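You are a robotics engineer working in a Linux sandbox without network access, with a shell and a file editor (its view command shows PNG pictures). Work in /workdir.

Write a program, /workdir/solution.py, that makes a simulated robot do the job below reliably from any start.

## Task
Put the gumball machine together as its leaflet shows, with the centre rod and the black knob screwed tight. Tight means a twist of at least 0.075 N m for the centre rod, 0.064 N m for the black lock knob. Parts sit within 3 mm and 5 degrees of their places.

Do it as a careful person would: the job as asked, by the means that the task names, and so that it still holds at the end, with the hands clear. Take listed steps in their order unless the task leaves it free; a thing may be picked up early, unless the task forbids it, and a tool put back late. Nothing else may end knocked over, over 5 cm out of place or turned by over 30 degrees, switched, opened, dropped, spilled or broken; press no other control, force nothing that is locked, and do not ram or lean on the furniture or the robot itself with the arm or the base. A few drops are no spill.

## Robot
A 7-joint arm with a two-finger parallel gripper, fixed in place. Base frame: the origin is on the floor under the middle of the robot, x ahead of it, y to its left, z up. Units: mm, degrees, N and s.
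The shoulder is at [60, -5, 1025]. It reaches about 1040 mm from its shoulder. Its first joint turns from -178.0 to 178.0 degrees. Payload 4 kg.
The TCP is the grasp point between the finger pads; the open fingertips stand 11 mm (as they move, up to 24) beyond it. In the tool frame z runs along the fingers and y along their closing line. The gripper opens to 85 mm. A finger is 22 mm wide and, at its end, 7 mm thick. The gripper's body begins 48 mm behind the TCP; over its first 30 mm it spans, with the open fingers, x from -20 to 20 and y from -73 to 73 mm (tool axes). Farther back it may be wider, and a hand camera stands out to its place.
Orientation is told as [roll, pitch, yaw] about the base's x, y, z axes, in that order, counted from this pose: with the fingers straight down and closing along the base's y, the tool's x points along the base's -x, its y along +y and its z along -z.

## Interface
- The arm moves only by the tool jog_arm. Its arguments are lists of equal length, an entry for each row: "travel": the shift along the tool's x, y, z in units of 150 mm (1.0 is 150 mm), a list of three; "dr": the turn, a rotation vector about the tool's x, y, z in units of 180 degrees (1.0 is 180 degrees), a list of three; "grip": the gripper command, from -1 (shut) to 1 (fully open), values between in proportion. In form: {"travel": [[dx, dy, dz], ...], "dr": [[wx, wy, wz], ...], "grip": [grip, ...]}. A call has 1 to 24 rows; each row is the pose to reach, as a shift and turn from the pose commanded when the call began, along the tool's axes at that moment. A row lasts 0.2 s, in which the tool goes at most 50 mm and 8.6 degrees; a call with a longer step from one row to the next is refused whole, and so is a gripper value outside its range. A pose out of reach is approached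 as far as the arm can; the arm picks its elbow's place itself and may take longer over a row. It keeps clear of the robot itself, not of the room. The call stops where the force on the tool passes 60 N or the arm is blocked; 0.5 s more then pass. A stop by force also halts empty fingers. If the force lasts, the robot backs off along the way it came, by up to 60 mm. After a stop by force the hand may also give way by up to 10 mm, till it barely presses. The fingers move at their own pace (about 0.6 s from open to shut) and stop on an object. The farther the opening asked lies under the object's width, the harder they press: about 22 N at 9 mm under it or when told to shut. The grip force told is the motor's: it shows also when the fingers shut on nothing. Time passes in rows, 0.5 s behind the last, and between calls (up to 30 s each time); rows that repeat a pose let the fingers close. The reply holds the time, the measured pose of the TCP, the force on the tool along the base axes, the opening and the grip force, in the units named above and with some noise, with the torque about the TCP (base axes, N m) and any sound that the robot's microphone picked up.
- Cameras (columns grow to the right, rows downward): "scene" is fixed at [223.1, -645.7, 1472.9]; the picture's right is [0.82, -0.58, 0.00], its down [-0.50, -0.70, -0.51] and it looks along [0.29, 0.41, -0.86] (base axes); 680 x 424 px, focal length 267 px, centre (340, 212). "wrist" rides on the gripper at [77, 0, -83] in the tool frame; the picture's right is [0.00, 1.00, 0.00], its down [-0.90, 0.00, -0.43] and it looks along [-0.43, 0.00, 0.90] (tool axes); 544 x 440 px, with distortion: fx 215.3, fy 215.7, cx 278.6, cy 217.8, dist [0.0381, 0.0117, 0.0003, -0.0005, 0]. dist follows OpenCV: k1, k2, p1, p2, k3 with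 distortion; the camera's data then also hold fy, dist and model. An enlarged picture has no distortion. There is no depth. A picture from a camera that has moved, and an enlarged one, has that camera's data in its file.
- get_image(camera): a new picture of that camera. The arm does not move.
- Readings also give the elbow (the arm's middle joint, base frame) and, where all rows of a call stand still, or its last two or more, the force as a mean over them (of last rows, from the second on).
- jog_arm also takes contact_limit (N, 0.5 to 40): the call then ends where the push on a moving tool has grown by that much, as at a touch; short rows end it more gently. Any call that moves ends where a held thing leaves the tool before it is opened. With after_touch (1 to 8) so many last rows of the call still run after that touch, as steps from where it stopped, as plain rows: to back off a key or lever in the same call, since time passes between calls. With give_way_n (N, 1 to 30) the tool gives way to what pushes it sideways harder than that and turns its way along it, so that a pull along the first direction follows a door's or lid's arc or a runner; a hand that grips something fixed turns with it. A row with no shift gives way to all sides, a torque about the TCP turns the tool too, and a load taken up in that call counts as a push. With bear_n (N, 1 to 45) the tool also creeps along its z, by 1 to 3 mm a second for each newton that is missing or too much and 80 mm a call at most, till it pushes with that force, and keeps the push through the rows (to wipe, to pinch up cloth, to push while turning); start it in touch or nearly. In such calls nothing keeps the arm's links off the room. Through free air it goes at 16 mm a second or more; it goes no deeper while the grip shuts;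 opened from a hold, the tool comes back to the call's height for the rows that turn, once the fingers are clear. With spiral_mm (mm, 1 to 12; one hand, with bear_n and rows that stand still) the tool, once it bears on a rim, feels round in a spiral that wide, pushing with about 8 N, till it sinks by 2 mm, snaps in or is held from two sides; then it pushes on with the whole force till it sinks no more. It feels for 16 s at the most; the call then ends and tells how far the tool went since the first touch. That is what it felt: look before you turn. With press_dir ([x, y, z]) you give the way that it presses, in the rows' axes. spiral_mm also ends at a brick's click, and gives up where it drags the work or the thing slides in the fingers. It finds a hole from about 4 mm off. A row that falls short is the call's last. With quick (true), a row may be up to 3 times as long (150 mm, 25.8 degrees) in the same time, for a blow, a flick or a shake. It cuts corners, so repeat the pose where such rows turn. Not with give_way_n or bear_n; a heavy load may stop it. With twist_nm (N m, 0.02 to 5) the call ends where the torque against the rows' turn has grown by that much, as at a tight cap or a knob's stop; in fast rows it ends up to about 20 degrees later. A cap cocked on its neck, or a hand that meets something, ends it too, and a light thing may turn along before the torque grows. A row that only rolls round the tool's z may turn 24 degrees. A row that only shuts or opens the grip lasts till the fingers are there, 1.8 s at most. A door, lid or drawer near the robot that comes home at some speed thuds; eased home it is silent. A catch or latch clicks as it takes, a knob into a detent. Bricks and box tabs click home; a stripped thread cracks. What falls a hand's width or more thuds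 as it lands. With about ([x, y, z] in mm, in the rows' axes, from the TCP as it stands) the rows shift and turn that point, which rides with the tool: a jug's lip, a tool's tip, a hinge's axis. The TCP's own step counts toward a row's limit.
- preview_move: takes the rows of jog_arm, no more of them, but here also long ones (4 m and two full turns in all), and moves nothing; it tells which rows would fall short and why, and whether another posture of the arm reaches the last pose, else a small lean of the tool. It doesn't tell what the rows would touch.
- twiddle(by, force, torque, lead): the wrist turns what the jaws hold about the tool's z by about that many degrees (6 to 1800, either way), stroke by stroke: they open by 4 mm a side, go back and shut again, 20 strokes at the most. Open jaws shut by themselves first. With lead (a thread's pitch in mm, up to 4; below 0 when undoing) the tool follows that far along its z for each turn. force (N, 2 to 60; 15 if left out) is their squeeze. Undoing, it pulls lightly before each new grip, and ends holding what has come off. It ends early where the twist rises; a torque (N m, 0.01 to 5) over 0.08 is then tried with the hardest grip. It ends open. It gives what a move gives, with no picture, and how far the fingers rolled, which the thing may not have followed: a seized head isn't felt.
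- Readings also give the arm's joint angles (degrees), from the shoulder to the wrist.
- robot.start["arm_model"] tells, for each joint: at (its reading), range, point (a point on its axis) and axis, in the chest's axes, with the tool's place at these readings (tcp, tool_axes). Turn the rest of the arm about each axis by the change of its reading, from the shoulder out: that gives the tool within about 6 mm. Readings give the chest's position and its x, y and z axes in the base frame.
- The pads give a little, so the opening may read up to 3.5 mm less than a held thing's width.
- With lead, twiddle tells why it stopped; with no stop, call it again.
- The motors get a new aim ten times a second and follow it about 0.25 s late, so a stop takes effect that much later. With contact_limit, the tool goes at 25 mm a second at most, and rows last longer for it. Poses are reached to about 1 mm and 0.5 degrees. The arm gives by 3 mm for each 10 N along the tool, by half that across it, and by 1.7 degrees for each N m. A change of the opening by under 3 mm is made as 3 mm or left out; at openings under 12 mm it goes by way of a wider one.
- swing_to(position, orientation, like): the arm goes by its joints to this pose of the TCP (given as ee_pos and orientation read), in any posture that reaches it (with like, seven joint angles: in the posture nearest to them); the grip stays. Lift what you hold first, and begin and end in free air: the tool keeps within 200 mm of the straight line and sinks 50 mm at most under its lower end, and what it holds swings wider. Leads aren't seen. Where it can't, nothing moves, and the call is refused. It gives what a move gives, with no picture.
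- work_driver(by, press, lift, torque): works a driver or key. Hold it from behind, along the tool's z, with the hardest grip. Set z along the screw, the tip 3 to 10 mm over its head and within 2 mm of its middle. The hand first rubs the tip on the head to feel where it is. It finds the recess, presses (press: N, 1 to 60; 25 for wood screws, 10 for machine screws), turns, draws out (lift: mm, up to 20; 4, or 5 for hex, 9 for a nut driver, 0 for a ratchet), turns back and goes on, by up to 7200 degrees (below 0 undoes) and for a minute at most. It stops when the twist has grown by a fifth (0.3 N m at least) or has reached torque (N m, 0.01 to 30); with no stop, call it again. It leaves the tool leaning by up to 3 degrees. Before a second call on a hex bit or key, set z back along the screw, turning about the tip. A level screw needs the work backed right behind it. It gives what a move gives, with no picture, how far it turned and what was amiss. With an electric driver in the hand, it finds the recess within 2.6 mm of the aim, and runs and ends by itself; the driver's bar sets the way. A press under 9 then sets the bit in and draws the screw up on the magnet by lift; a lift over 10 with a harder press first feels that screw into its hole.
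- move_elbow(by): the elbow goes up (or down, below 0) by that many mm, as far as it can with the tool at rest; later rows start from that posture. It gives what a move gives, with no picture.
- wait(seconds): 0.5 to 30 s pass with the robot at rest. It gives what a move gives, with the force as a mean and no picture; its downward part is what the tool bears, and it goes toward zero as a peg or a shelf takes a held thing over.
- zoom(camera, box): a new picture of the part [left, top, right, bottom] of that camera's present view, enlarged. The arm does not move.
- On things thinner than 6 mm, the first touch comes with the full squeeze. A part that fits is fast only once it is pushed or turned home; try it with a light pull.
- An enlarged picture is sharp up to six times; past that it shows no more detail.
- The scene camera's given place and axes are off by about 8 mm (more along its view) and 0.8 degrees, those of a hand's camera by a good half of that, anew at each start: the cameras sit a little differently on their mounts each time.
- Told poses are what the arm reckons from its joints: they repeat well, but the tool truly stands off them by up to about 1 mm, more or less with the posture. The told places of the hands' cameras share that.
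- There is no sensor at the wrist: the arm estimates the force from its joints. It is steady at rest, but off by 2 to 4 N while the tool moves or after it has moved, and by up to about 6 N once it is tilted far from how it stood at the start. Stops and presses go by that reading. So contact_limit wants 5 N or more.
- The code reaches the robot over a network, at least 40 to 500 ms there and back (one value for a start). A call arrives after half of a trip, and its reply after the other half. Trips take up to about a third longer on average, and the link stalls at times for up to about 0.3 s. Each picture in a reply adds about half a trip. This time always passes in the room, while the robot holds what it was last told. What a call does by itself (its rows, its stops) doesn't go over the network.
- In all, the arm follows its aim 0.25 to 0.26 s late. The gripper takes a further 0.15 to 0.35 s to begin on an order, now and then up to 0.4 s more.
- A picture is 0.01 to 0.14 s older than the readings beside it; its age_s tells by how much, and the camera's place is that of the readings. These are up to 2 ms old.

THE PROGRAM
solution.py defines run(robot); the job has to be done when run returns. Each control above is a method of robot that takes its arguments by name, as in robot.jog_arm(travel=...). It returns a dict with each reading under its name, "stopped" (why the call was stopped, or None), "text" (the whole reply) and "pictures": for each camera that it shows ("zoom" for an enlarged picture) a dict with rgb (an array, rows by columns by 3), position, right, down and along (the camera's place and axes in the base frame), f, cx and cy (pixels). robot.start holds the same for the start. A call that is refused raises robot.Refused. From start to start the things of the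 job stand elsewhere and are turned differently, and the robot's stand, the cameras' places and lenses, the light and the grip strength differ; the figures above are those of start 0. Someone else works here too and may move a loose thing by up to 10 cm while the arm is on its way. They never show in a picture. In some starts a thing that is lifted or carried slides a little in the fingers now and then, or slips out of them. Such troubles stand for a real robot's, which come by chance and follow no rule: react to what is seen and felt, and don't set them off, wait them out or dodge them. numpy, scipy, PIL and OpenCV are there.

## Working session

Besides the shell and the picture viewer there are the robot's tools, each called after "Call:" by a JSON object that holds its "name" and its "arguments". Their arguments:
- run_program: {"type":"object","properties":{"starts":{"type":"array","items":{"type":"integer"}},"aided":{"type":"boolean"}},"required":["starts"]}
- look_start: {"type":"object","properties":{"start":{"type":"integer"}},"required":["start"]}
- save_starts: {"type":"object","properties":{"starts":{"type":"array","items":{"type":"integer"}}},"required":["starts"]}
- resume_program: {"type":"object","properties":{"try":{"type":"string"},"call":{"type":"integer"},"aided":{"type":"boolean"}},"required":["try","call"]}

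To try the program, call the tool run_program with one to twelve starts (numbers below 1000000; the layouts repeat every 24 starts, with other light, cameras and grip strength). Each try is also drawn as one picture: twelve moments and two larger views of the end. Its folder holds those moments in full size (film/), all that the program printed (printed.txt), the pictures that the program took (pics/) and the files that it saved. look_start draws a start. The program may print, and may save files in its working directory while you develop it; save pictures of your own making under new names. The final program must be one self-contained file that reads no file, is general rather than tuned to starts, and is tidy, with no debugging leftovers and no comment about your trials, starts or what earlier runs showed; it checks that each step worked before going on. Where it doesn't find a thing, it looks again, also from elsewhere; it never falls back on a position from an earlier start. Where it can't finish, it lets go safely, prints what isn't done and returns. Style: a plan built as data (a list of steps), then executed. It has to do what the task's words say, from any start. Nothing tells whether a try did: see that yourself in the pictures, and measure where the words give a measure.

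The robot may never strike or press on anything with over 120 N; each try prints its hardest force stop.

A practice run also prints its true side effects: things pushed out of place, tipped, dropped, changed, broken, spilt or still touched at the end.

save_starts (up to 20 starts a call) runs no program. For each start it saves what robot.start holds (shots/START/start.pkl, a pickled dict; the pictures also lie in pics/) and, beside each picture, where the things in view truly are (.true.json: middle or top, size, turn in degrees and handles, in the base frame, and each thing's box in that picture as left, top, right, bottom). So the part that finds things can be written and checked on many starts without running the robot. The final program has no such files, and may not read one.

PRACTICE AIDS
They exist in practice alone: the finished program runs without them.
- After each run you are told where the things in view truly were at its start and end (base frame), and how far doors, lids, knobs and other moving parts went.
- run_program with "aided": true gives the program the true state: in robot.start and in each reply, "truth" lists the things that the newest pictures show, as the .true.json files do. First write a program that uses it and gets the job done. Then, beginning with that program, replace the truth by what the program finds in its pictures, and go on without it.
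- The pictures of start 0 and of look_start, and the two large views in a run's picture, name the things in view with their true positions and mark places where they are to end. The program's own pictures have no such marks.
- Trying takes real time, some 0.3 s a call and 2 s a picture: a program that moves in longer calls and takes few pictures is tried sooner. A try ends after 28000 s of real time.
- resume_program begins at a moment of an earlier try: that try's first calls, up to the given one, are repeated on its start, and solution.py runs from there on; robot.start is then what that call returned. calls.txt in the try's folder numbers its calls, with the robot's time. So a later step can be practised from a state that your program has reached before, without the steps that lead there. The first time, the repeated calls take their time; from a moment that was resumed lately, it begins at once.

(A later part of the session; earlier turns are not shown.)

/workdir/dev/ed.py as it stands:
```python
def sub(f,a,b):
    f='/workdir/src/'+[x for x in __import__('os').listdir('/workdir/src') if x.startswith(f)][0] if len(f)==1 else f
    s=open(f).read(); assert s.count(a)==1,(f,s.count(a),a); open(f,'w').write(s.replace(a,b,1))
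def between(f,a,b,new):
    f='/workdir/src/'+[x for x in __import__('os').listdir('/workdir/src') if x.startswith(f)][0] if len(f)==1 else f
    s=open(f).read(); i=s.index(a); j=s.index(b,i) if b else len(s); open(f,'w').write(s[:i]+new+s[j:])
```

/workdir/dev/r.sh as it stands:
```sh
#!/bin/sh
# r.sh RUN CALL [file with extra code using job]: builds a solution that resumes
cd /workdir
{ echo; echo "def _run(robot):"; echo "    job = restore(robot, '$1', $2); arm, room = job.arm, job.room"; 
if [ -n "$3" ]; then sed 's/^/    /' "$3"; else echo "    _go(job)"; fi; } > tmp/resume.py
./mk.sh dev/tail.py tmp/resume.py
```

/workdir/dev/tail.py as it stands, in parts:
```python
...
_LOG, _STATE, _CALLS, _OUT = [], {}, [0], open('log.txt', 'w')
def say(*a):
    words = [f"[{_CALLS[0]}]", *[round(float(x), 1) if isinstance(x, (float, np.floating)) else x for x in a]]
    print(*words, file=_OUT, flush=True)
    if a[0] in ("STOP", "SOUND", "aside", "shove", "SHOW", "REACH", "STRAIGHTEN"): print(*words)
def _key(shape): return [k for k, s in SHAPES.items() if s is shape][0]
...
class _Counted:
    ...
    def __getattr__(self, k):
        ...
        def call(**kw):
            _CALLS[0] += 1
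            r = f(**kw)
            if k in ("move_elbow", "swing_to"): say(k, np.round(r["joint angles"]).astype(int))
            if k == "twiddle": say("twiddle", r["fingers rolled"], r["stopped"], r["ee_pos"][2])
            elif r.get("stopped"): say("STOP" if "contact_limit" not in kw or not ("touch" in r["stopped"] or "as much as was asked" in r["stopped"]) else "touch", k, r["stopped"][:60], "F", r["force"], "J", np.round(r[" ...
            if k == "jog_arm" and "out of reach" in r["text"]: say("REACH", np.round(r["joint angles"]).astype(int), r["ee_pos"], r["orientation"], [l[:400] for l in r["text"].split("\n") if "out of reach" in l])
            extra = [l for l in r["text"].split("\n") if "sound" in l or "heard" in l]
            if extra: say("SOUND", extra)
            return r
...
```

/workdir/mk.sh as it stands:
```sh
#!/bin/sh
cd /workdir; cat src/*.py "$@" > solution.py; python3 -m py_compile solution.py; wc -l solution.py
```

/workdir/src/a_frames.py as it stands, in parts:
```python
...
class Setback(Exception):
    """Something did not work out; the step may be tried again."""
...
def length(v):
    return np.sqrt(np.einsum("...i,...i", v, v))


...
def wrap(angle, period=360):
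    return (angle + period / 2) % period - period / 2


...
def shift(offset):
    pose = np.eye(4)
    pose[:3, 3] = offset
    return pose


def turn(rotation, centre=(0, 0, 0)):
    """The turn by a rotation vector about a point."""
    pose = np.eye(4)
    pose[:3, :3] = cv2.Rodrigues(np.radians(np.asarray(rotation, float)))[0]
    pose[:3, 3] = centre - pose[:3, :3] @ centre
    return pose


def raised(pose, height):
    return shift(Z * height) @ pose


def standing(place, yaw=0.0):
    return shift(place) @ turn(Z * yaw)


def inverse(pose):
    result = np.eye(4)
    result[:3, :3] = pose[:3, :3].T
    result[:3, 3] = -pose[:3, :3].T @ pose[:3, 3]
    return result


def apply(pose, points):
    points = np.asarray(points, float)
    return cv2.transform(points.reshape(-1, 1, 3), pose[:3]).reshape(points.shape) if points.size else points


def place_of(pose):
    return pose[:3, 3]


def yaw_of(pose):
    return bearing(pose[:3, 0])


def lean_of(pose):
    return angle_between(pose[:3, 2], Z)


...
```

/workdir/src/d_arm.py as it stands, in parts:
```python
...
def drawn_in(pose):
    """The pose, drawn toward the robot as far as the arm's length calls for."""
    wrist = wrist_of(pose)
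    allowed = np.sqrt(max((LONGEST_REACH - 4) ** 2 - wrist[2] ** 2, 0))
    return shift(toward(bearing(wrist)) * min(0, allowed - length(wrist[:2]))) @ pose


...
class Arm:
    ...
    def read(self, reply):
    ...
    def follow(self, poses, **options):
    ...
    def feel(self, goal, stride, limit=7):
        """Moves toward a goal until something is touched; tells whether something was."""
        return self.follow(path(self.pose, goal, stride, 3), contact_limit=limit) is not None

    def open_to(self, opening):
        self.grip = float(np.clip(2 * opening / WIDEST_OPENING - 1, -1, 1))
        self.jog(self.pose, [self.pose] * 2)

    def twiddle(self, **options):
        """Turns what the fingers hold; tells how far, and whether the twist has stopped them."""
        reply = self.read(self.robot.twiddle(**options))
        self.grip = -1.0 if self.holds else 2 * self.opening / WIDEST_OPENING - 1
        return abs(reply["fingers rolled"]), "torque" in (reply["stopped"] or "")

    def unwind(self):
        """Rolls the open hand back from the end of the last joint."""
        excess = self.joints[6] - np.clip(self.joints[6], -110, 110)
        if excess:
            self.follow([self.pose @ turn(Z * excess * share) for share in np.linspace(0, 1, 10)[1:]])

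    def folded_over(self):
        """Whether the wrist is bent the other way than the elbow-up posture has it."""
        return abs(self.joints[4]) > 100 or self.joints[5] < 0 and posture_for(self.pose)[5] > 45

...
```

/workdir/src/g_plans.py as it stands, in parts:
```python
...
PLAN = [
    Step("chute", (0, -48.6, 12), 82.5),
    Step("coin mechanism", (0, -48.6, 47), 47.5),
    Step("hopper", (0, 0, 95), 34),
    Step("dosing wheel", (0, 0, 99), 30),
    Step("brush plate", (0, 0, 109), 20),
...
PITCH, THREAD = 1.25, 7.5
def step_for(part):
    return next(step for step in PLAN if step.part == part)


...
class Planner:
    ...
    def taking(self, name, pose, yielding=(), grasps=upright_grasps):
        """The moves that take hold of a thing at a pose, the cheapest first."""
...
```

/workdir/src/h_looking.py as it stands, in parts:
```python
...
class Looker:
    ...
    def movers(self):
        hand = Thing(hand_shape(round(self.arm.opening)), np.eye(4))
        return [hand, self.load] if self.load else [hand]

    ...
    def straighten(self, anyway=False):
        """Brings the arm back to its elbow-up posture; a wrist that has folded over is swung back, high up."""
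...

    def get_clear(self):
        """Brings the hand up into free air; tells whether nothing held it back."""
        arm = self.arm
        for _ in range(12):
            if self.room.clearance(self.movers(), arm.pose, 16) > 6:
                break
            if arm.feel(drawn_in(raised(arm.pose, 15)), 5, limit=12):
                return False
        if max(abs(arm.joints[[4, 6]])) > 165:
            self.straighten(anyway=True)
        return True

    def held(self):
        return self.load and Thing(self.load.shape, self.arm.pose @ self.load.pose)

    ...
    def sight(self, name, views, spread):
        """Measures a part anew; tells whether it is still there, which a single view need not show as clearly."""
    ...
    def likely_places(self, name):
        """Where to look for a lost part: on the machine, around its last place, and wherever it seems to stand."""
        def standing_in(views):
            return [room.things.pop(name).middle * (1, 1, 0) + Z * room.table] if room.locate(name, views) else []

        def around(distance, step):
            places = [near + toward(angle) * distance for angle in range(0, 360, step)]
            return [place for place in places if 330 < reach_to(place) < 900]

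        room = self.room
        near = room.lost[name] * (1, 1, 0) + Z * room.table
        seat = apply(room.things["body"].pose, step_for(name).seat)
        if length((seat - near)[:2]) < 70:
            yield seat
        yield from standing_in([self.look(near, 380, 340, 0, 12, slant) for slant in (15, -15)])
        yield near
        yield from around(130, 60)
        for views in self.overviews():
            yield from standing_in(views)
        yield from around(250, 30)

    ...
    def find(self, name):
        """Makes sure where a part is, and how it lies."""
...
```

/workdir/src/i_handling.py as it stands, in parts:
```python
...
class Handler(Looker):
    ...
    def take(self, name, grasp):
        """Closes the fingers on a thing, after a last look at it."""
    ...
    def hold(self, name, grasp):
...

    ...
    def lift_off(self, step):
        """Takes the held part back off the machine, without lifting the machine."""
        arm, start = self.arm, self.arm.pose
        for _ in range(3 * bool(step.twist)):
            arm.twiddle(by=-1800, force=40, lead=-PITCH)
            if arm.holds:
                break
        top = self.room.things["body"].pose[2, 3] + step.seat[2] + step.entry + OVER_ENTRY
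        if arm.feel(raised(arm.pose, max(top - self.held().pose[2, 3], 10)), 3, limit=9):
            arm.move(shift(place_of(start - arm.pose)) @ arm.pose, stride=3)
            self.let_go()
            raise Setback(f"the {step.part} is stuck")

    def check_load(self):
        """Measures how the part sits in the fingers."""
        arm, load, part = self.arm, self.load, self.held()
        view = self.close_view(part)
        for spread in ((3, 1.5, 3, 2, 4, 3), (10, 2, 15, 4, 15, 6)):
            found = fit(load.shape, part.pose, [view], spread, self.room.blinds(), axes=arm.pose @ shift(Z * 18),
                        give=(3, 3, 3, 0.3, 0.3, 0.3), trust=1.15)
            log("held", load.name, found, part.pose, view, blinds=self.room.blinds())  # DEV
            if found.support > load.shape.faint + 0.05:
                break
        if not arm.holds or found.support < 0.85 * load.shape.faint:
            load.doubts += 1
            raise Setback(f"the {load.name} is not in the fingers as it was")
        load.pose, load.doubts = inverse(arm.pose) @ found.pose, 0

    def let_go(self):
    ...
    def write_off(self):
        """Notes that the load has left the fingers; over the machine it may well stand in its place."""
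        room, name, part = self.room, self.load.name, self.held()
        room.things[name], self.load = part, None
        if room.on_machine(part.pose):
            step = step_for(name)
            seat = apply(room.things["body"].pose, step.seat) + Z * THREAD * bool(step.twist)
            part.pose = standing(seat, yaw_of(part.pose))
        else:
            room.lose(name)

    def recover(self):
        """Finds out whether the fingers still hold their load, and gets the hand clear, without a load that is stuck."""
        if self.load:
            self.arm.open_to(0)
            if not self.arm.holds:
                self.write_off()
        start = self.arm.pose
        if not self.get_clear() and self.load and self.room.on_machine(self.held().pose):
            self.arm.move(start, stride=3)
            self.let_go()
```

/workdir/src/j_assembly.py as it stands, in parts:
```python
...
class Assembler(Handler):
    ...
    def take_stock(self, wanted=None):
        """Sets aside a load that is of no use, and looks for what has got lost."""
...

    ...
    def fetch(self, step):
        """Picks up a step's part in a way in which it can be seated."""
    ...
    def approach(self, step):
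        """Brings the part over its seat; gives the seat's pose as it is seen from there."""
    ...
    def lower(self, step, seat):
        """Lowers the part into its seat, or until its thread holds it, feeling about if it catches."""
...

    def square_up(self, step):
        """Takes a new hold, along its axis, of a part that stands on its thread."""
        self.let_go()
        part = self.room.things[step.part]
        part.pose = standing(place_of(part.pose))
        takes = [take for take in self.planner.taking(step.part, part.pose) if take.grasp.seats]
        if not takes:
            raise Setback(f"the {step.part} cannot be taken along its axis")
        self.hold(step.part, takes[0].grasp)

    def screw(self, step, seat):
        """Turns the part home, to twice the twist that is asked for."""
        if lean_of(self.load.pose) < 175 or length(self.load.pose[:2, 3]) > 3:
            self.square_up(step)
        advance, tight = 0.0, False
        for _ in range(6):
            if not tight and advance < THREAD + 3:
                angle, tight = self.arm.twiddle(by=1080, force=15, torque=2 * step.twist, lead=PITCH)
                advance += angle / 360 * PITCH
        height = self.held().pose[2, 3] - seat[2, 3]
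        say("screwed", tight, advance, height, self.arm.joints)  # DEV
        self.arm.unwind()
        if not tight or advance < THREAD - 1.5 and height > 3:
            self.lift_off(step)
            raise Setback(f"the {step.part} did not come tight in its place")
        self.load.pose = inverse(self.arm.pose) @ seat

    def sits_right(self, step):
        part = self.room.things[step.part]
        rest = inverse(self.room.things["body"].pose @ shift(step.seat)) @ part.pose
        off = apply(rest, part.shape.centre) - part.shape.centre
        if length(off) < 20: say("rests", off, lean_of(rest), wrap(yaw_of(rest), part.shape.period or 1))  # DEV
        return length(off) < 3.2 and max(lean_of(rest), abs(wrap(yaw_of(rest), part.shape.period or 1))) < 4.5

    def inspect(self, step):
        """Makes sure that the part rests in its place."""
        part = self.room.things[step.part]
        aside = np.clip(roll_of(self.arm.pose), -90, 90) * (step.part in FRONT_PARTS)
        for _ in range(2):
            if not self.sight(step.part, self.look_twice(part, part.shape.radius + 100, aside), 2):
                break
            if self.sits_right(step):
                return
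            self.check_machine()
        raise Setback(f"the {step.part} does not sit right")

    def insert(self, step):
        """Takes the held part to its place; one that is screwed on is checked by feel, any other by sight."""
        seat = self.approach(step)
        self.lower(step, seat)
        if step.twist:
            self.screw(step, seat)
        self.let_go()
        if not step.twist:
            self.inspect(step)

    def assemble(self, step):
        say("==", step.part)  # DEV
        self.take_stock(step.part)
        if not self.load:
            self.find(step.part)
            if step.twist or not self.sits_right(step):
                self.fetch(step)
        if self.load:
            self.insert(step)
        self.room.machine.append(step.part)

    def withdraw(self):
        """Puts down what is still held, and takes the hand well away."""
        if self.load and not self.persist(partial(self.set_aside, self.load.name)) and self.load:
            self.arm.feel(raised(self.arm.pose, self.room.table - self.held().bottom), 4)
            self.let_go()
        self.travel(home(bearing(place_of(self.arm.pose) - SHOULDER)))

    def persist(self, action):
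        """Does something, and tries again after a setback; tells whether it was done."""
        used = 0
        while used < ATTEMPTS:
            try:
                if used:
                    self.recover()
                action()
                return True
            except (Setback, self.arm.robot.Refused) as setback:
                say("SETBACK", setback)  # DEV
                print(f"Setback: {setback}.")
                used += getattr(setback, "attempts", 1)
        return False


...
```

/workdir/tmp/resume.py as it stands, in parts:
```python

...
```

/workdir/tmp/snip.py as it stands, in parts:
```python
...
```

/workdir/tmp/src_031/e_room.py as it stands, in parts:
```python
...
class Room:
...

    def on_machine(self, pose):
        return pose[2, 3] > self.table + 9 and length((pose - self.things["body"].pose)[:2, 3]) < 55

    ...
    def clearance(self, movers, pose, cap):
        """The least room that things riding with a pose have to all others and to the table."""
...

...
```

Call:
{"name": "resume_program", "arguments": {"try": "runs/032_start33", "call": 304}}

```text
start 33: the program ran to its end; ended at 919 s after 58 calls; force stops 0; side effects: gb rod is still touched; picture: runs/033_start33/film.png
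truly, at the start (base frame, mm): red machine body middle [396.0, -467.0, 804.0], turned -135.0 degrees; gumball chute middle [324.0, -367.0, 757.0], turned 114.0 degrees; coin mechanism middle [441.0, -568.0, 762.0], turned -90.0 degrees; red hopper middle [510.0, -208.0, 756.0], turned -139.0 degrees; white dosing wheel middle [256.0, -707.0, 755.0], turned -136.0 degrees; silver brush plate middle [168.0, -610.0, 751.0], turned -136.0 degrees; clear globe middle [609.0, -321.0, 796.0], turned -139.0 degrees; red globe lid middle [323.0, -603.0, 757.0], turned 103.0 degrees; centre rod middle [505.0, -376.0, 812.0], turned -139.0 degrees; black lock knob middle [530.0, -418.0, 753.0], turned 179.0 degrees; grey parts tray middle [538.0, -300.0, 749.0], turned -139.0 degrees; grey parts tray middle [258.0, -635.0, 748.0], turned -136.0 degrees
truly, at the end (base frame, mm): red machine body middle [396.0, -467.0, 804.0], turned -135.0 degrees; gumball chute middle [353.0, -425.0, 769.0], turned -135.0 degrees; coin mechanism middle [354.0, -425.0, 810.0], turned -135.0 degrees; red hopper middle [398.0, -469.0, 847.0], turned -162.0 degrees; white dosing wheel middle [399.0, -469.0, 850.0], turned -135.0 degrees; silver brush plate middle [398.0, -470.0, 856.0], turned -135.0 degrees; clear globe middle [609.0, -321.0, 796.0], turned -139.0 degrees; red globe lid middle [323.0, -603.0, 757.0], turned 103.0 degrees; centre rod middle [398.0, -469.0, 930.0], turned -39.0 degrees; black lock knob middle [530.0, -418.0, 753.0], turned 180.0 degrees; grey parts tray middle [258.0, -635.0, 748.0], turned -136.0 degrees; grey parts tray middle [538.0, -301.0, 749.0], turned -139.0 degrees; gumball machine leaflet middle [607.0, -710.0, 873.0], turned -142.0 degrees
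e centre rod [ 263.9 -541.3  744.3] True lean 0.0 w 16 tilts 0.7 0.7 cost 1.7
Setback: no free way was found.
[339] STRAIGHTEN [-64.9  41.8 -21.5  63.   13.8  77.3 172. ]
Setback: no free way was found.
[340] STRAIGHTEN [-64.9  41.8 -21.5  63.   13.8  77.3 172. ]
Setback: no free way was found.
[341] STRAIGHTEN [-64.9  41.8 -21.5  63.   13.8  77.3 172. ]
Setback: no free way was found.
[342] STRAIGHTEN [-64.9  41.8 -21.5  63.   13.8  77.3 172. ]
Setback: no free way was found.
[343] STRAIGHTEN [-64.9  41.8 -21.5  63.   13.8  77.3 172. ]
Setback: no free way was found.
[344] STRAIGHTEN [-64.9  41.8 -21.5  63.   13.8  77.3 172. ]
Setback: no free way was found.
[345] STRAIGHTEN [-64.9  41.8 -21.5  63.   13.8  77.3 171.9]
Setback: no free way was found.
[346] STRAIGHTEN [-64.9  41.8 -21.5  63.   13.8  77.3 171.9]
Setback: no free way was found.
[347] STRAIGHTEN [-64.9  41.8 -21.5  63.   13.8  77.3 171.9]
Setback: no free way was found.
[348] STRAIGHTEN [-64.9  41.8 -21.5  63.   13.8  77.3 171.9]
Setback: no free way was found.
[349] STRAIGHTEN [-64.9  41.8 -21.5  63.   13.8  77.3 171.9]
Setback: no free way was found.
[349] aside centre rod [ 263.9 -541.3  744.3] True lean 0.0 w 16 tilts 0.7 0.7 cost 1.7
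Setback: no free way was found.
[351] STRAIGHTEN [-64.9  41.8 -21.5  63.   13.8  77.3 171.9]
Setback: no free way was found.
[352] STRAIGHTEN [-64.9  41.8 -21.5  63.   13.8  77.3 171.9]
Setback: no free way was found.
[353] STRAIGHTEN [-64.9  41.8 -21.5  63.   13.8  77.3 171.9]
Setback: no free way was found.
[354] STRAIGHTEN [-64.9  41.8 -21.5  63.   13.8  77.3 171.9]
Setback: no free way was found.
[355] STRAIGHTEN [-64.9  41.8 -21.5  63.   13.8  77.3 171.9]
Setback: no free way was found.
[356] STRAIGHTEN [-64.9  41.8 -21.5  63.   13.8  77.3 171.9]
Setback: no free way was found.
[357] STRAIGHTEN [-64.9  41.8 -21.5  63.   13.8  77.3 171.9]
Setback: no free way was found.
[358] STRAIGHTEN [-64.9  41.8 -21.5  63.   13.8  77.3 171.9]
Setback: no free way was found.
[359] STRAIGHTEN [-64.9  41.8 -21.5  63.   13.8  77.3 171.9]
Setback: no free way was found.
[360] STRAIGHTEN [-64.9  41.8 -21.5  63.   13.8  77.3 171.9]
Setback: no free way was found.
[361] STRAIGHTEN [-64.9  41.8 -21.5  63.   13.8  77.3 171.9]
Setback: no free way was found.
on.py", line 1545, in travel
    self.go_to(goals)
    ~~~~~~~~~~^^^^^^^
  File "solution.py", line 1553, in go_to
    raise Setback("no free way was found")
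<run_path>.Setback: no free way was found

real 871 cpu 11 MB 191
```

```bash
cd /workdir; grep -v "^  \|Trace" runs/033_start33/log.txt | head -42 | cut -c1-210
```

```text
[304] state approach
[306] mark body sup 0.75 seen 1.00 d [ 0.1 -0.2  0. ] rot [ 0.  0. -0.]
[308] held centr sup 0.41 seen 0.87 d [ 0.4 -0.7  1.3] rot [ 0.3 -0.  -0. ]
[314] touch jog_arm stopped in row 5: the force on the tool changed by as much a F [-1.7, -1.3, -1.5] J [-51  41   7  65  -5  75  -2]
[314] down to 7.6 force [-1.7 -1.3 -1.5]
[315] held centr sup 0.44 seen 0.90 d [-0.1  0.2 -0.3] rot [ 0.1 -0.2 -0. ]
[316] SHOW pull False [ 0.2 -0.8  9. ] [-1.  -3.  -2.6] True
[318] held centr sup 0.42 seen 0.88 d [ 0.3 -0.4  0.4] rot [-0.   0.2  0. ]
[319] twiddle 900.0 None 948.2
[320] twiddle 900.0 None 945.9
[321] twiddle 321.0 the twist at the wrist rose to the torque asked for 945.2
[321] screwed True 7.4 1.7 [ -35.2   44.2   40.4   67.1  -28.1   77.4 -113.8]
[322] SHOW after screw False 25.3
[323] twiddle -851.0 None 947.1
[324] twiddle -720.0 None 949.7
[325] twiddle -720.0 None 952.0
[326] SHOW after lift_off False 25.0 -0.4 [-0.1 -1.3 -1.2]
[326] state assemble
[326] == centre rod
[326] state approach
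[326] SETBACK no free way was found
[326] state recover
[327] STRAIGHTEN [-67.9  42.9 -28.2  62.9  18.5  78.1 169. ]
[327] SETBACK no free way was found
[327] state recover
[328] STRAIGHTEN [-67.9  42.9 -28.2  62.9  18.5  78.1 169. ]
[328] SETBACK no free way was found
[328] state recover
[329] STRAIGHTEN [-67.9  42.9 -28.2  62.9  18.5  78.1 169. ]
[329] SETBACK no free way was found
[329] state recover
[330] STRAIGHTEN [-67.8  42.9 -28.2  62.9  18.5  78.1 169. ]
[330] SETBACK no free way was found
[330] state recover
[331] STRAIGHTEN [-67.8  42.9 -28.2  62.9  18.5  78.1 169. ]
[331] SETBACK no free way was found
[331] state recover
[332] STRAIGHTEN [-67.8  42.9 -28.2  62.9  18.5  78.1 169. ]
[332] SETBACK no free way was found
[332] state recover
[333] STRAIGHTEN [-67.8  42.9 -28.2  62.9  18.5  78.1 169. ]
[333] SETBACK no free way was found
```

```bash
cd /workdir; cat > tmp/e.py <<'E'
exec(open('/workdir/dev/ed.py').read())
between('d',"    def unwind(self):","    def folded_over",'''    def unwinding(self):
        """The poses by which the hand rolls back from the end of the last joint."""
        excess = self.joints[6] - np.clip(self.joints[6], -110, 110)
        return [self.pose @ turn(Z * excess * share) for share in np.linspace(0, 1, 10)[1:] if excess]

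    def unwind(self):
        if self.unwinding():
            self.follow(self.unwinding())

''')
between('h',"    def get_clear(self):","    def held(self)",'''    def get_clear(self, room=6):
        """Brings the hand up until it has room, and its joints off their ends; tells whether nothing held it back."""
        arm = self.arm
        for _ in range(12):
            if all(self.room.clearance(self.movers(), pose, room) >= room for pose in (arm.pose, *arm.unwinding())):
                break
            if arm.feel(drawn_in(raised(arm.pose, 15)), 5, limit=12):
                return False
        arm.unwind()
        if abs(arm.joints[4]) > 165:
            self.straighten(anyway=True)
        return True

''')
between('i',"        for _ in range(3 * bool(step.twist)):","        top = self.room",'''        for _ in range(4 * bool(step.twist)):
            arm.twiddle(by=-1080, force=40, lead=-PITCH)
            if arm.holds:
                break
            arm.unwind()
        arm.open_to(0)
''')
sub('i',"""            raise Setback(f"the {step.part} is stuck")
""","""            raise Setback(f"the {step.part} is stuck")
        if step.twist:
            arm.unwind()
""")
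sub('i',"    def recover(self):","    def recover(self, room):")
sub('i',"if not self.get_clear() and self.load","if not self.get_clear(room) and self.load")
sub('j',"self.recover()","self.recover(room=3 + 3 * used)")
E
python3 tmp/e.py; sed -n '/def lift_off/,/def check_load/p' src/i_handling.py; dev/r.sh 032_start33 304 tmp/snip.py
```

```text
    def lift_off(self, step):
        """Takes the held part back off the machine, without lifting the machine."""
        arm, start = self.arm, self.arm.pose
        for _ in range(4 * bool(step.twist)):
            arm.twiddle(by=-1080, force=40, lead=-PITCH)
            if arm.holds:
                break
            arm.unwind()
        arm.open_to(0)
        top = self.room.things["body"].pose[2, 3] + step.seat[2] + step.entry + OVER_ENTRY
        if arm.feel(raised(arm.pose, max(top - self.held().pose[2, 3], 10)), 3, limit=9):
            arm.move(shift(place_of(start - arm.pose)) @ arm.pose, stride=3)
            self.let_go()
            raise Setback(f"the {step.part} is stuck")
        if step.twist:
            arm.unwind()

    def check_load(self):
2257 solution.py
```

Call:
{"name": "resume_program", "arguments": {"try": "runs/032_start33", "call": 304}}

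```text
start 33: the program ran to its end; ended at 950 s after 29 calls; force stops 0; side effects: none; picture: runs/034_start33/film.png
truly, at the start (base frame, mm): red machine body middle [396.0, -467.0, 804.0], turned -135.0 degrees; gumball chute middle [324.0, -367.0, 757.0], turned 114.0 degrees; coin mechanism middle [441.0, -568.0, 762.0], turned -90.0 degrees; red hopper middle [510.0, -208.0, 756.0], turned -139.0 degrees; white dosing wheel middle [256.0, -707.0, 755.0], turned -136.0 degrees; silver brush plate middle [168.0, -610.0, 751.0], turned -136.0 degrees; clear globe middle [609.0, -321.0, 796.0], turned -139.0 degrees; red globe lid middle [323.0, -603.0, 757.0], turned 103.0 degrees; centre rod middle [505.0, -376.0, 812.0], turned -139.0 degrees; black lock knob middle [530.0, -418.0, 753.0], turned 179.0 degrees; grey parts tray middle [538.0, -300.0, 749.0], turned -139.0 degrees; grey parts tray middle [258.0, -635.0, 748.0], turned -136.0 degrees
truly, at the end (base frame, mm): red machine body middle [396.0, -467.0, 804.0], turned -135.0 degrees; gumball chute middle [353.0, -425.0, 769.0], turned -135.0 degrees; coin mechanism middle [354.0, -425.0, 810.0], turned -135.0 degrees; red hopper middle [398.0, -469.0, 847.0], turned -162.0 degrees; white dosing wheel middle [399.0, -468.0, 850.0], turned -135.0 degrees; silver brush plate middle [399.0, -470.0, 856.0], turned -135.0 degrees; clear globe middle [609.0, -321.0, 796.0], turned -139.0 degrees; red globe lid middle [323.0, -603.0, 757.0], turned 103.0 degrees; centre rod middle [398.0, -469.0, 930.0], turned -113.0 degrees; black lock knob middle [530.0, -418.0, 753.0], turned 180.0 degrees; grey parts tray middle [258.0, -635.0, 748.0], turned -136.0 degrees; grey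 parts tray middle [538.0, -301.0, 749.0], turned -139.0 degrees; gumball machine leaflet middle [607.0, -710.0, 873.0], turned -142.0 degrees
holds, arm.opening, arm.grip, arm.force)
    ~~~~~~~~~~~~^^^^^^
  File "solution.py", line 1847, in lift_off
    raise Setback(f"the {step.part} is stuck")
<run_path>.Setback: the centre rod is stuck

real 804 cpu 2 MB 191
```

```bash
cd /workdir; grep -v "^  \|Trace" runs/034_start33/log.txt | tail -18 | cut -c1-210; python3 - <<'E'
import re
s=open('/workdir/dev/tail.py').read()
s=s.replace('''say("twiddle", r["fingers rolled"], r["stopped"], r["ee_pos"][2])''','''say("twiddle", r["fingers rolled"], r["stopped"], r["ee_pos"][2], r["opening"], r["gripper_force"], [l for l in r["text"].split("\\n") if ":" not in l[:18]])''')
open('/workdir/dev/tail.py','w').write(s)
E
```

```text
[306] mark body sup 0.75 seen 1.00 d [ 0.  -0.2  0. ] rot [ 0.  0. -0.]
[308] held centr sup 0.38 seen 0.84 d [ 0.  -0.2  0.4] rot [ 0.1  0.1 -0. ]
[314] touch jog_arm stopped in row 5: the force on the tool changed by as much a F [-0.6, -0.5, -1.4] J [-51  41   7  64  -5  75  -2]
[314] down to 6.8 force [-0.6 -0.5 -1.4]
[315] held centr sup 0.42 seen 0.83 d [ 0.4 -0.6  1.1] rot [ 0.2  0.2 -0. ]
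[316] SHOW pull False [ 0.2 -1.   8.2] [-0.3 -1.8 -2.4] True
[318] held centr sup 0.41 seen 0.83 d [ 0.1 -0.1 -0.1] rot [0.  0.1 0. ]
[319] twiddle 900.0 None 949.5
[320] twiddle 900.0 None 947.2
[321] twiddle 322.0 the twist at the wrist rose to the torque asked for 946.7
[321] screwed True 7.4 3.1 [ -37.5   44.2   36.8   65.3  -26.    78.8 -101.9]
[321] SHOW after screw False 25.0
[322] twiddle -840.0 None 949.9
[324] twiddle -770.0 None 953.3
[326] twiddle -684.0 None 955.6
[327] twiddle -691.0 None 957.4
[330] touch jog_arm stopped in row 3: the force on the tool changed by as much a F [-0.6, -2.3, -1.3] J [-60  42 -13  62  10  78 115]
<run_path>.Setback: the centre rod is stuck
```

```bash
cd /workdir; cat > tmp/e.py <<'E'
exec(open('/workdir/dev/ed.py').read())
between('j',"    def square_up(self, step):","    def inspect(self",'''    def square_up(self, step):
        """Takes a new hold, along its axis, of a part that stands on its thread."""
        if self.load:
            self.let_go()
        part = self.room.things[step.part]
        part.pose = standing(place_of(part.pose))
        takes = [take for take in self.planner.taking(step.part, part.pose) if take.grasp.seats]
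        if not takes:
            raise Setback(f"the {step.part} cannot be taken along its axis")
        self.hold(step.part, takes[0].grasp)

    def screw(self, step):
        """Turns the part to twice the twist that is asked for, and checks that this took the whole thread."""
        if not self.load or lean_of(self.load.pose) < 175 or length(self.load.pose[:2, 3]) > 3:
            self.square_up(step)
        seat = self.room.seat(step)
        left, tight = min(self.held().pose[2, 3] - seat[2, 3], THREAD), False
        for _ in range(6):
            if not tight and left > -3:
                angle, tight = self.arm.twiddle(by=1080, force=15, torque=2 * step.twist, lead=PITCH)
                left -= angle / 360 * PITCH
        say("screwed", tight, left, self.arm.joints)  # DEV
        self.arm.unwind()
        if not tight or left > 2.5:
            self.lift_off(step)
            raise Setback(f"the {step.part} did not come tight in its place")
        self.load.pose = inverse(self.arm.pose) @ seat
        self.let_go()

    def sits_right(self, step):
        """Whether the part rests in its place or, if it is to be screwed on, anywhere on its thread."""
        part = self.room.things[step.part]
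        rest = inverse(self.room.seat(step)) @ part.pose
        off = apply(rest, part.shape.centre) - part.shape.centre
        off[2] -= np.clip(off[2], 0, THREAD * bool(step.twist))
        if length(off) < 20: say("rests", off, lean_of(rest), wrap(yaw_of(rest), part.shape.period or 1))  # DEV
        return length(off) < 3.2 and max(lean_of(rest), abs(wrap(yaw_of(rest), part.shape.period or 1))) < 4.5

''')
between('j',"    def insert(self, step):","    def withdraw",'''    def assemble(self, step):
        """Puts a part in its place; one that is screwed on is checked by feel, any other by sight."""
        say("==", step.part)  # DEV
        self.take_stock(step.part)
        if not self.load:
            self.find(step.part)
            if not self.sits_right(step):
                self.fetch(step)
        if self.load:
            self.lower(step, self.approach(step))
        if step.twist:
            self.screw(step)
        elif self.load:
            self.let_go()
            self.inspect(step)
        self.room.machine.append(step.part)

''')
sub('e',"""    def on_machine(self, pose):""","""    def seat(self, step):
        return self.things["body"].pose @ shift(step.seat)

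    def on_machine(self, pose):""")
sub('i',"""top = self.room.things["body"].pose[2, 3] + step.seat[2] + step.entry""","""top = self.room.seat(step)[2, 3] + step.entry""")
sub('i',"""            seat = apply(room.things["body"].pose, step.seat) + Z * THREAD * bool(step.twist)
            part.pose = standing(seat, yaw_of(part.pose))
""","""            part.pose = standing(place_of(room.seat(step)) + Z * THREAD * bool(step.twist), yaw_of(part.pose))
""")
sub('h',"""seat = apply(room.things["body"].pose, step_for(name).seat)""","""seat = place_of(room.seat(step_for(name)))""")
E
python3 tmp/e.py; cat > tmp/snip.py <<'E'
def probe(step, part):
    job.lower(step, job.approach(step))
    if part: arm.twiddle(by=900, force=15, lead=PITCH); arm.unwind()
    job.let_go()
    job.persist(partial(job.assemble, step))
probe(PLAN[5], True)
for step in PLAN[6:8]: job.persist(partial(job.assemble, step))
job.find("knob"); job.fetch(PLAN[8]); probe(PLAN[8], False)
job.withdraw()
E
dev/r.sh 032_start33 304 tmp/snip.py
```

```text
2256 solution.py
```

Call:
{"name": "resume_program", "arguments": {"try": "runs/032_start33", "call": 304}}

```text
start 33: the program ran to its end; ended at 1026 s after 148 calls; force stops 0; side effects: none; picture: runs/035_start33/film.png
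truly, at the start (base frame, mm): red machine body middle [396.0, -467.0, 804.0], turned -135.0 degrees; gumball chute middle [324.0, -367.0, 757.0], turned 114.0 degrees; coin mechanism middle [441.0, -568.0, 762.0], turned -90.0 degrees; red hopper middle [510.0, -208.0, 756.0], turned -139.0 degrees; white dosing wheel middle [256.0, -707.0, 755.0], turned -136.0 degrees; silver brush plate middle [168.0, -610.0, 751.0], turned -136.0 degrees; clear globe middle [609.0, -321.0, 796.0], turned -139.0 degrees; red globe lid middle [323.0, -603.0, 757.0], turned 103.0 degrees; centre rod middle [505.0, -376.0, 812.0], turned -139.0 degrees; black lock knob middle [530.0, -418.0, 753.0], turned 179.0 degrees; grey parts tray middle [538.0, -300.0, 749.0], turned -139.0 degrees; grey parts tray middle [258.0, -635.0, 748.0], turned -136.0 degrees
truly, at the end (base frame, mm): red machine body middle [396.0, -467.0, 804.0], turned -135.0 degrees; gumball chute middle [353.0, -425.0, 769.0], turned -135.0 degrees; coin mechanism middle [354.0, -425.0, 810.0], turned -135.0 degrees; red hopper middle [398.0, -469.0, 847.0], turned -162.0 degrees; white dosing wheel middle [398.0, -469.0, 850.0], turned -135.0 degrees; silver brush plate middle [398.0, -470.0, 856.0], turned -135.0 degrees; clear globe middle [397.0, -469.0, 903.0], turned -154.0 degrees; red globe lid middle [398.0, -469.0, 962.0], turned 106.0 degrees; black lock knob middle [398.0, -469.0, 986.0], turned 103.0 degrees; grey parts tray middle [538.0, -301.0, 749.0], turned -139.0 degrees
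FINISHED
real 917 cpu 12 MB 191
```

```bash
cd /workdir; grep -v "^  \|Trace\|state\|touch" runs/035_start33/log.txt | cut -c1-170 | awk 'NR<22 || /knob|twid|screw|rests|SET/'
```

```text
[306] mark body sup 0.75 seen 1.00 d [ 0.2 -0.2  0. ] rot [ 0.  0. -0.]
[308] held centr sup 0.42 seen 0.87 d [ 0.3 -0.8  1.4] rot [ 0.3  0.1 -0. ]
[314] down to 7.9 force [-0.8 -2.6 -1.4]
[315] held centr sup 0.42 seen 0.82 d [ 0.2 -0.4  0.1] rot [0.  0.4 0. ]
[316] twiddle 900.0 None 949.3 25.0 0.0 []
[319] == centre rod
[320] move_elbow [ -48   39   15   52  -10   90 -127]
[324] sight centr sup 0.42 seen 1.00 d [-0.5 -0.5 -2.7] rot [-0.7  0.5 -0. ]
[324] rests [ 0.7 -0.   0. ] 0.2 -0.3
[327] sight centr sup 0.53 seen 1.00 d [ 0.   0.4 -0. ] rot [-0.1  0.  -0. ]
[334] closed -0.3 off [0.2 0.4 0.4] False
[335] twiddle 890.0 None 944.0 25.0 0.0 []
[336] twiddle 332.0 the twist at the wrist rose to the torque asked for 943.3 25.0 0.0 []
[336] screwed True -0.8 [ -35.8   44.4   38.1   66.1  -25.5   77.7 -108.3]
[338] == globe
[339] move_elbow [ -40   41   32   53  -20   91 -114]
[344] sight globe sup 0.27 seen 1.00 d [-0.2 -0.  -0.3] rot [-0.1 -0.   0. ]
[344] grasp 0.2 roll 0.3 tilt 0.0
[347] sight globe sup 0.32 seen 1.00 d [ 0.3 -0.1 -0. ] rot [-0.2 -0.   0. ]
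[353] closed -0.1 off [0.2 0.4 0.3] False
[355] held globe sup 0.26 seen 0.96 d [0.3 0.6 0.3] rot [ 0.2  0.1 -0. ]
[375] rests [ 1.1 -0.6  0.4] 0.3 0.1
[410] rests [ 0.8 -0.   0.3] 0.2 -0.4
[414] sight knob sup 0.51 seen 1.00 d [ 0.4 -0.4 -0.3] rot [ 0.1 -0.2  0. ]
[417] sight knob sup 0.57 seen 1.00 d [-0.   0.3  0. ] rot [ 0.1 -0.1  0. ]
[425] held knob sup 0.54 seen 0.85 d [-0.4  0.1 -0.5] rot [0.8 0.3 3.4]
[430] held knob sup 0.45 seen 0.85 d [ 0.3 -0.4  0.9] rot [ 0.1 -0.1  0. ]
[434] held knob sup 0.40 seen 0.89 d [-0.2 -0.1 -0.8] rot [ 0.5  0.  -0. ]
[434] held knob sup 0.40 seen 0.89 d [-0.2 -0.1 -0.8] rot [ 0.5  0.  -0. ]
[436] == knob
[440] sight knob sup 0.55 seen 1.00 d [-0.2 -0.1  0.1] rot [ 0.1  0.  -0. ]
[440] rests [0.2 0.3 0. ] 0.5 0.1
[443] sight knob sup 0.57 seen 1.00 d [0.  0.5 0. ] rot [ 0.1  0.1 -0. ]
[447] twiddle 890.0 None 1007.0 43.5 0.2 []
[448] twiddle 720.0 None 1004.9 42.2 0.1 []
[449] twiddle 560.0 the twist at the wrist rose to the torque asked for 1003.0 42.9 0.0 []
[449] screwed True -1.4 [-46.9  38.2  14.9  60.2  -8.8  81.2 -11.7]
```

```bash
cd /workdir; cat > tmp/e.py <<'E'
exec(open('/workdir/dev/ed.py').read())
sub('i',"""        for spread in ((3, 1.5, 3, 2, 4, 3), (10, 2, 15, 4, 15, 6)):
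""","""        spin = 3 * bool(load.shape.period)
        for spread in ((3, 1.5, 3, 2, 4, spin), (10, 2, 15, 4, 15, 2 * spin)):
""")
sub('/workdir/dev/tail.py',"""            _CALLS[0] += 1
""","""            _CALLS[0] += 1
            if time.time() - _T0 > 3300: raise RuntimeError("dev time cap")
""")
sub('/workdir/dev/tail.py',"def say(*a):","_T0 = time.time()\ndef say(*a):")
sub('/workdir/dev/tail.py','''    if a[0] in ("STOP", "SOUND", "aside", "shove", "SHOW", "REACH", "STRAIGHTEN"): print(*words)''','''    if str(a[0]).split()[0] in ("STOP", "SOUND", "SHOW", "REACH", "STRAIGHTEN"): print(" ".join(map(str, words))[:90])''')
E
python3 tmp/e.py; ./mk.sh dev/tail.py
```

```text
2247 solution.py
```

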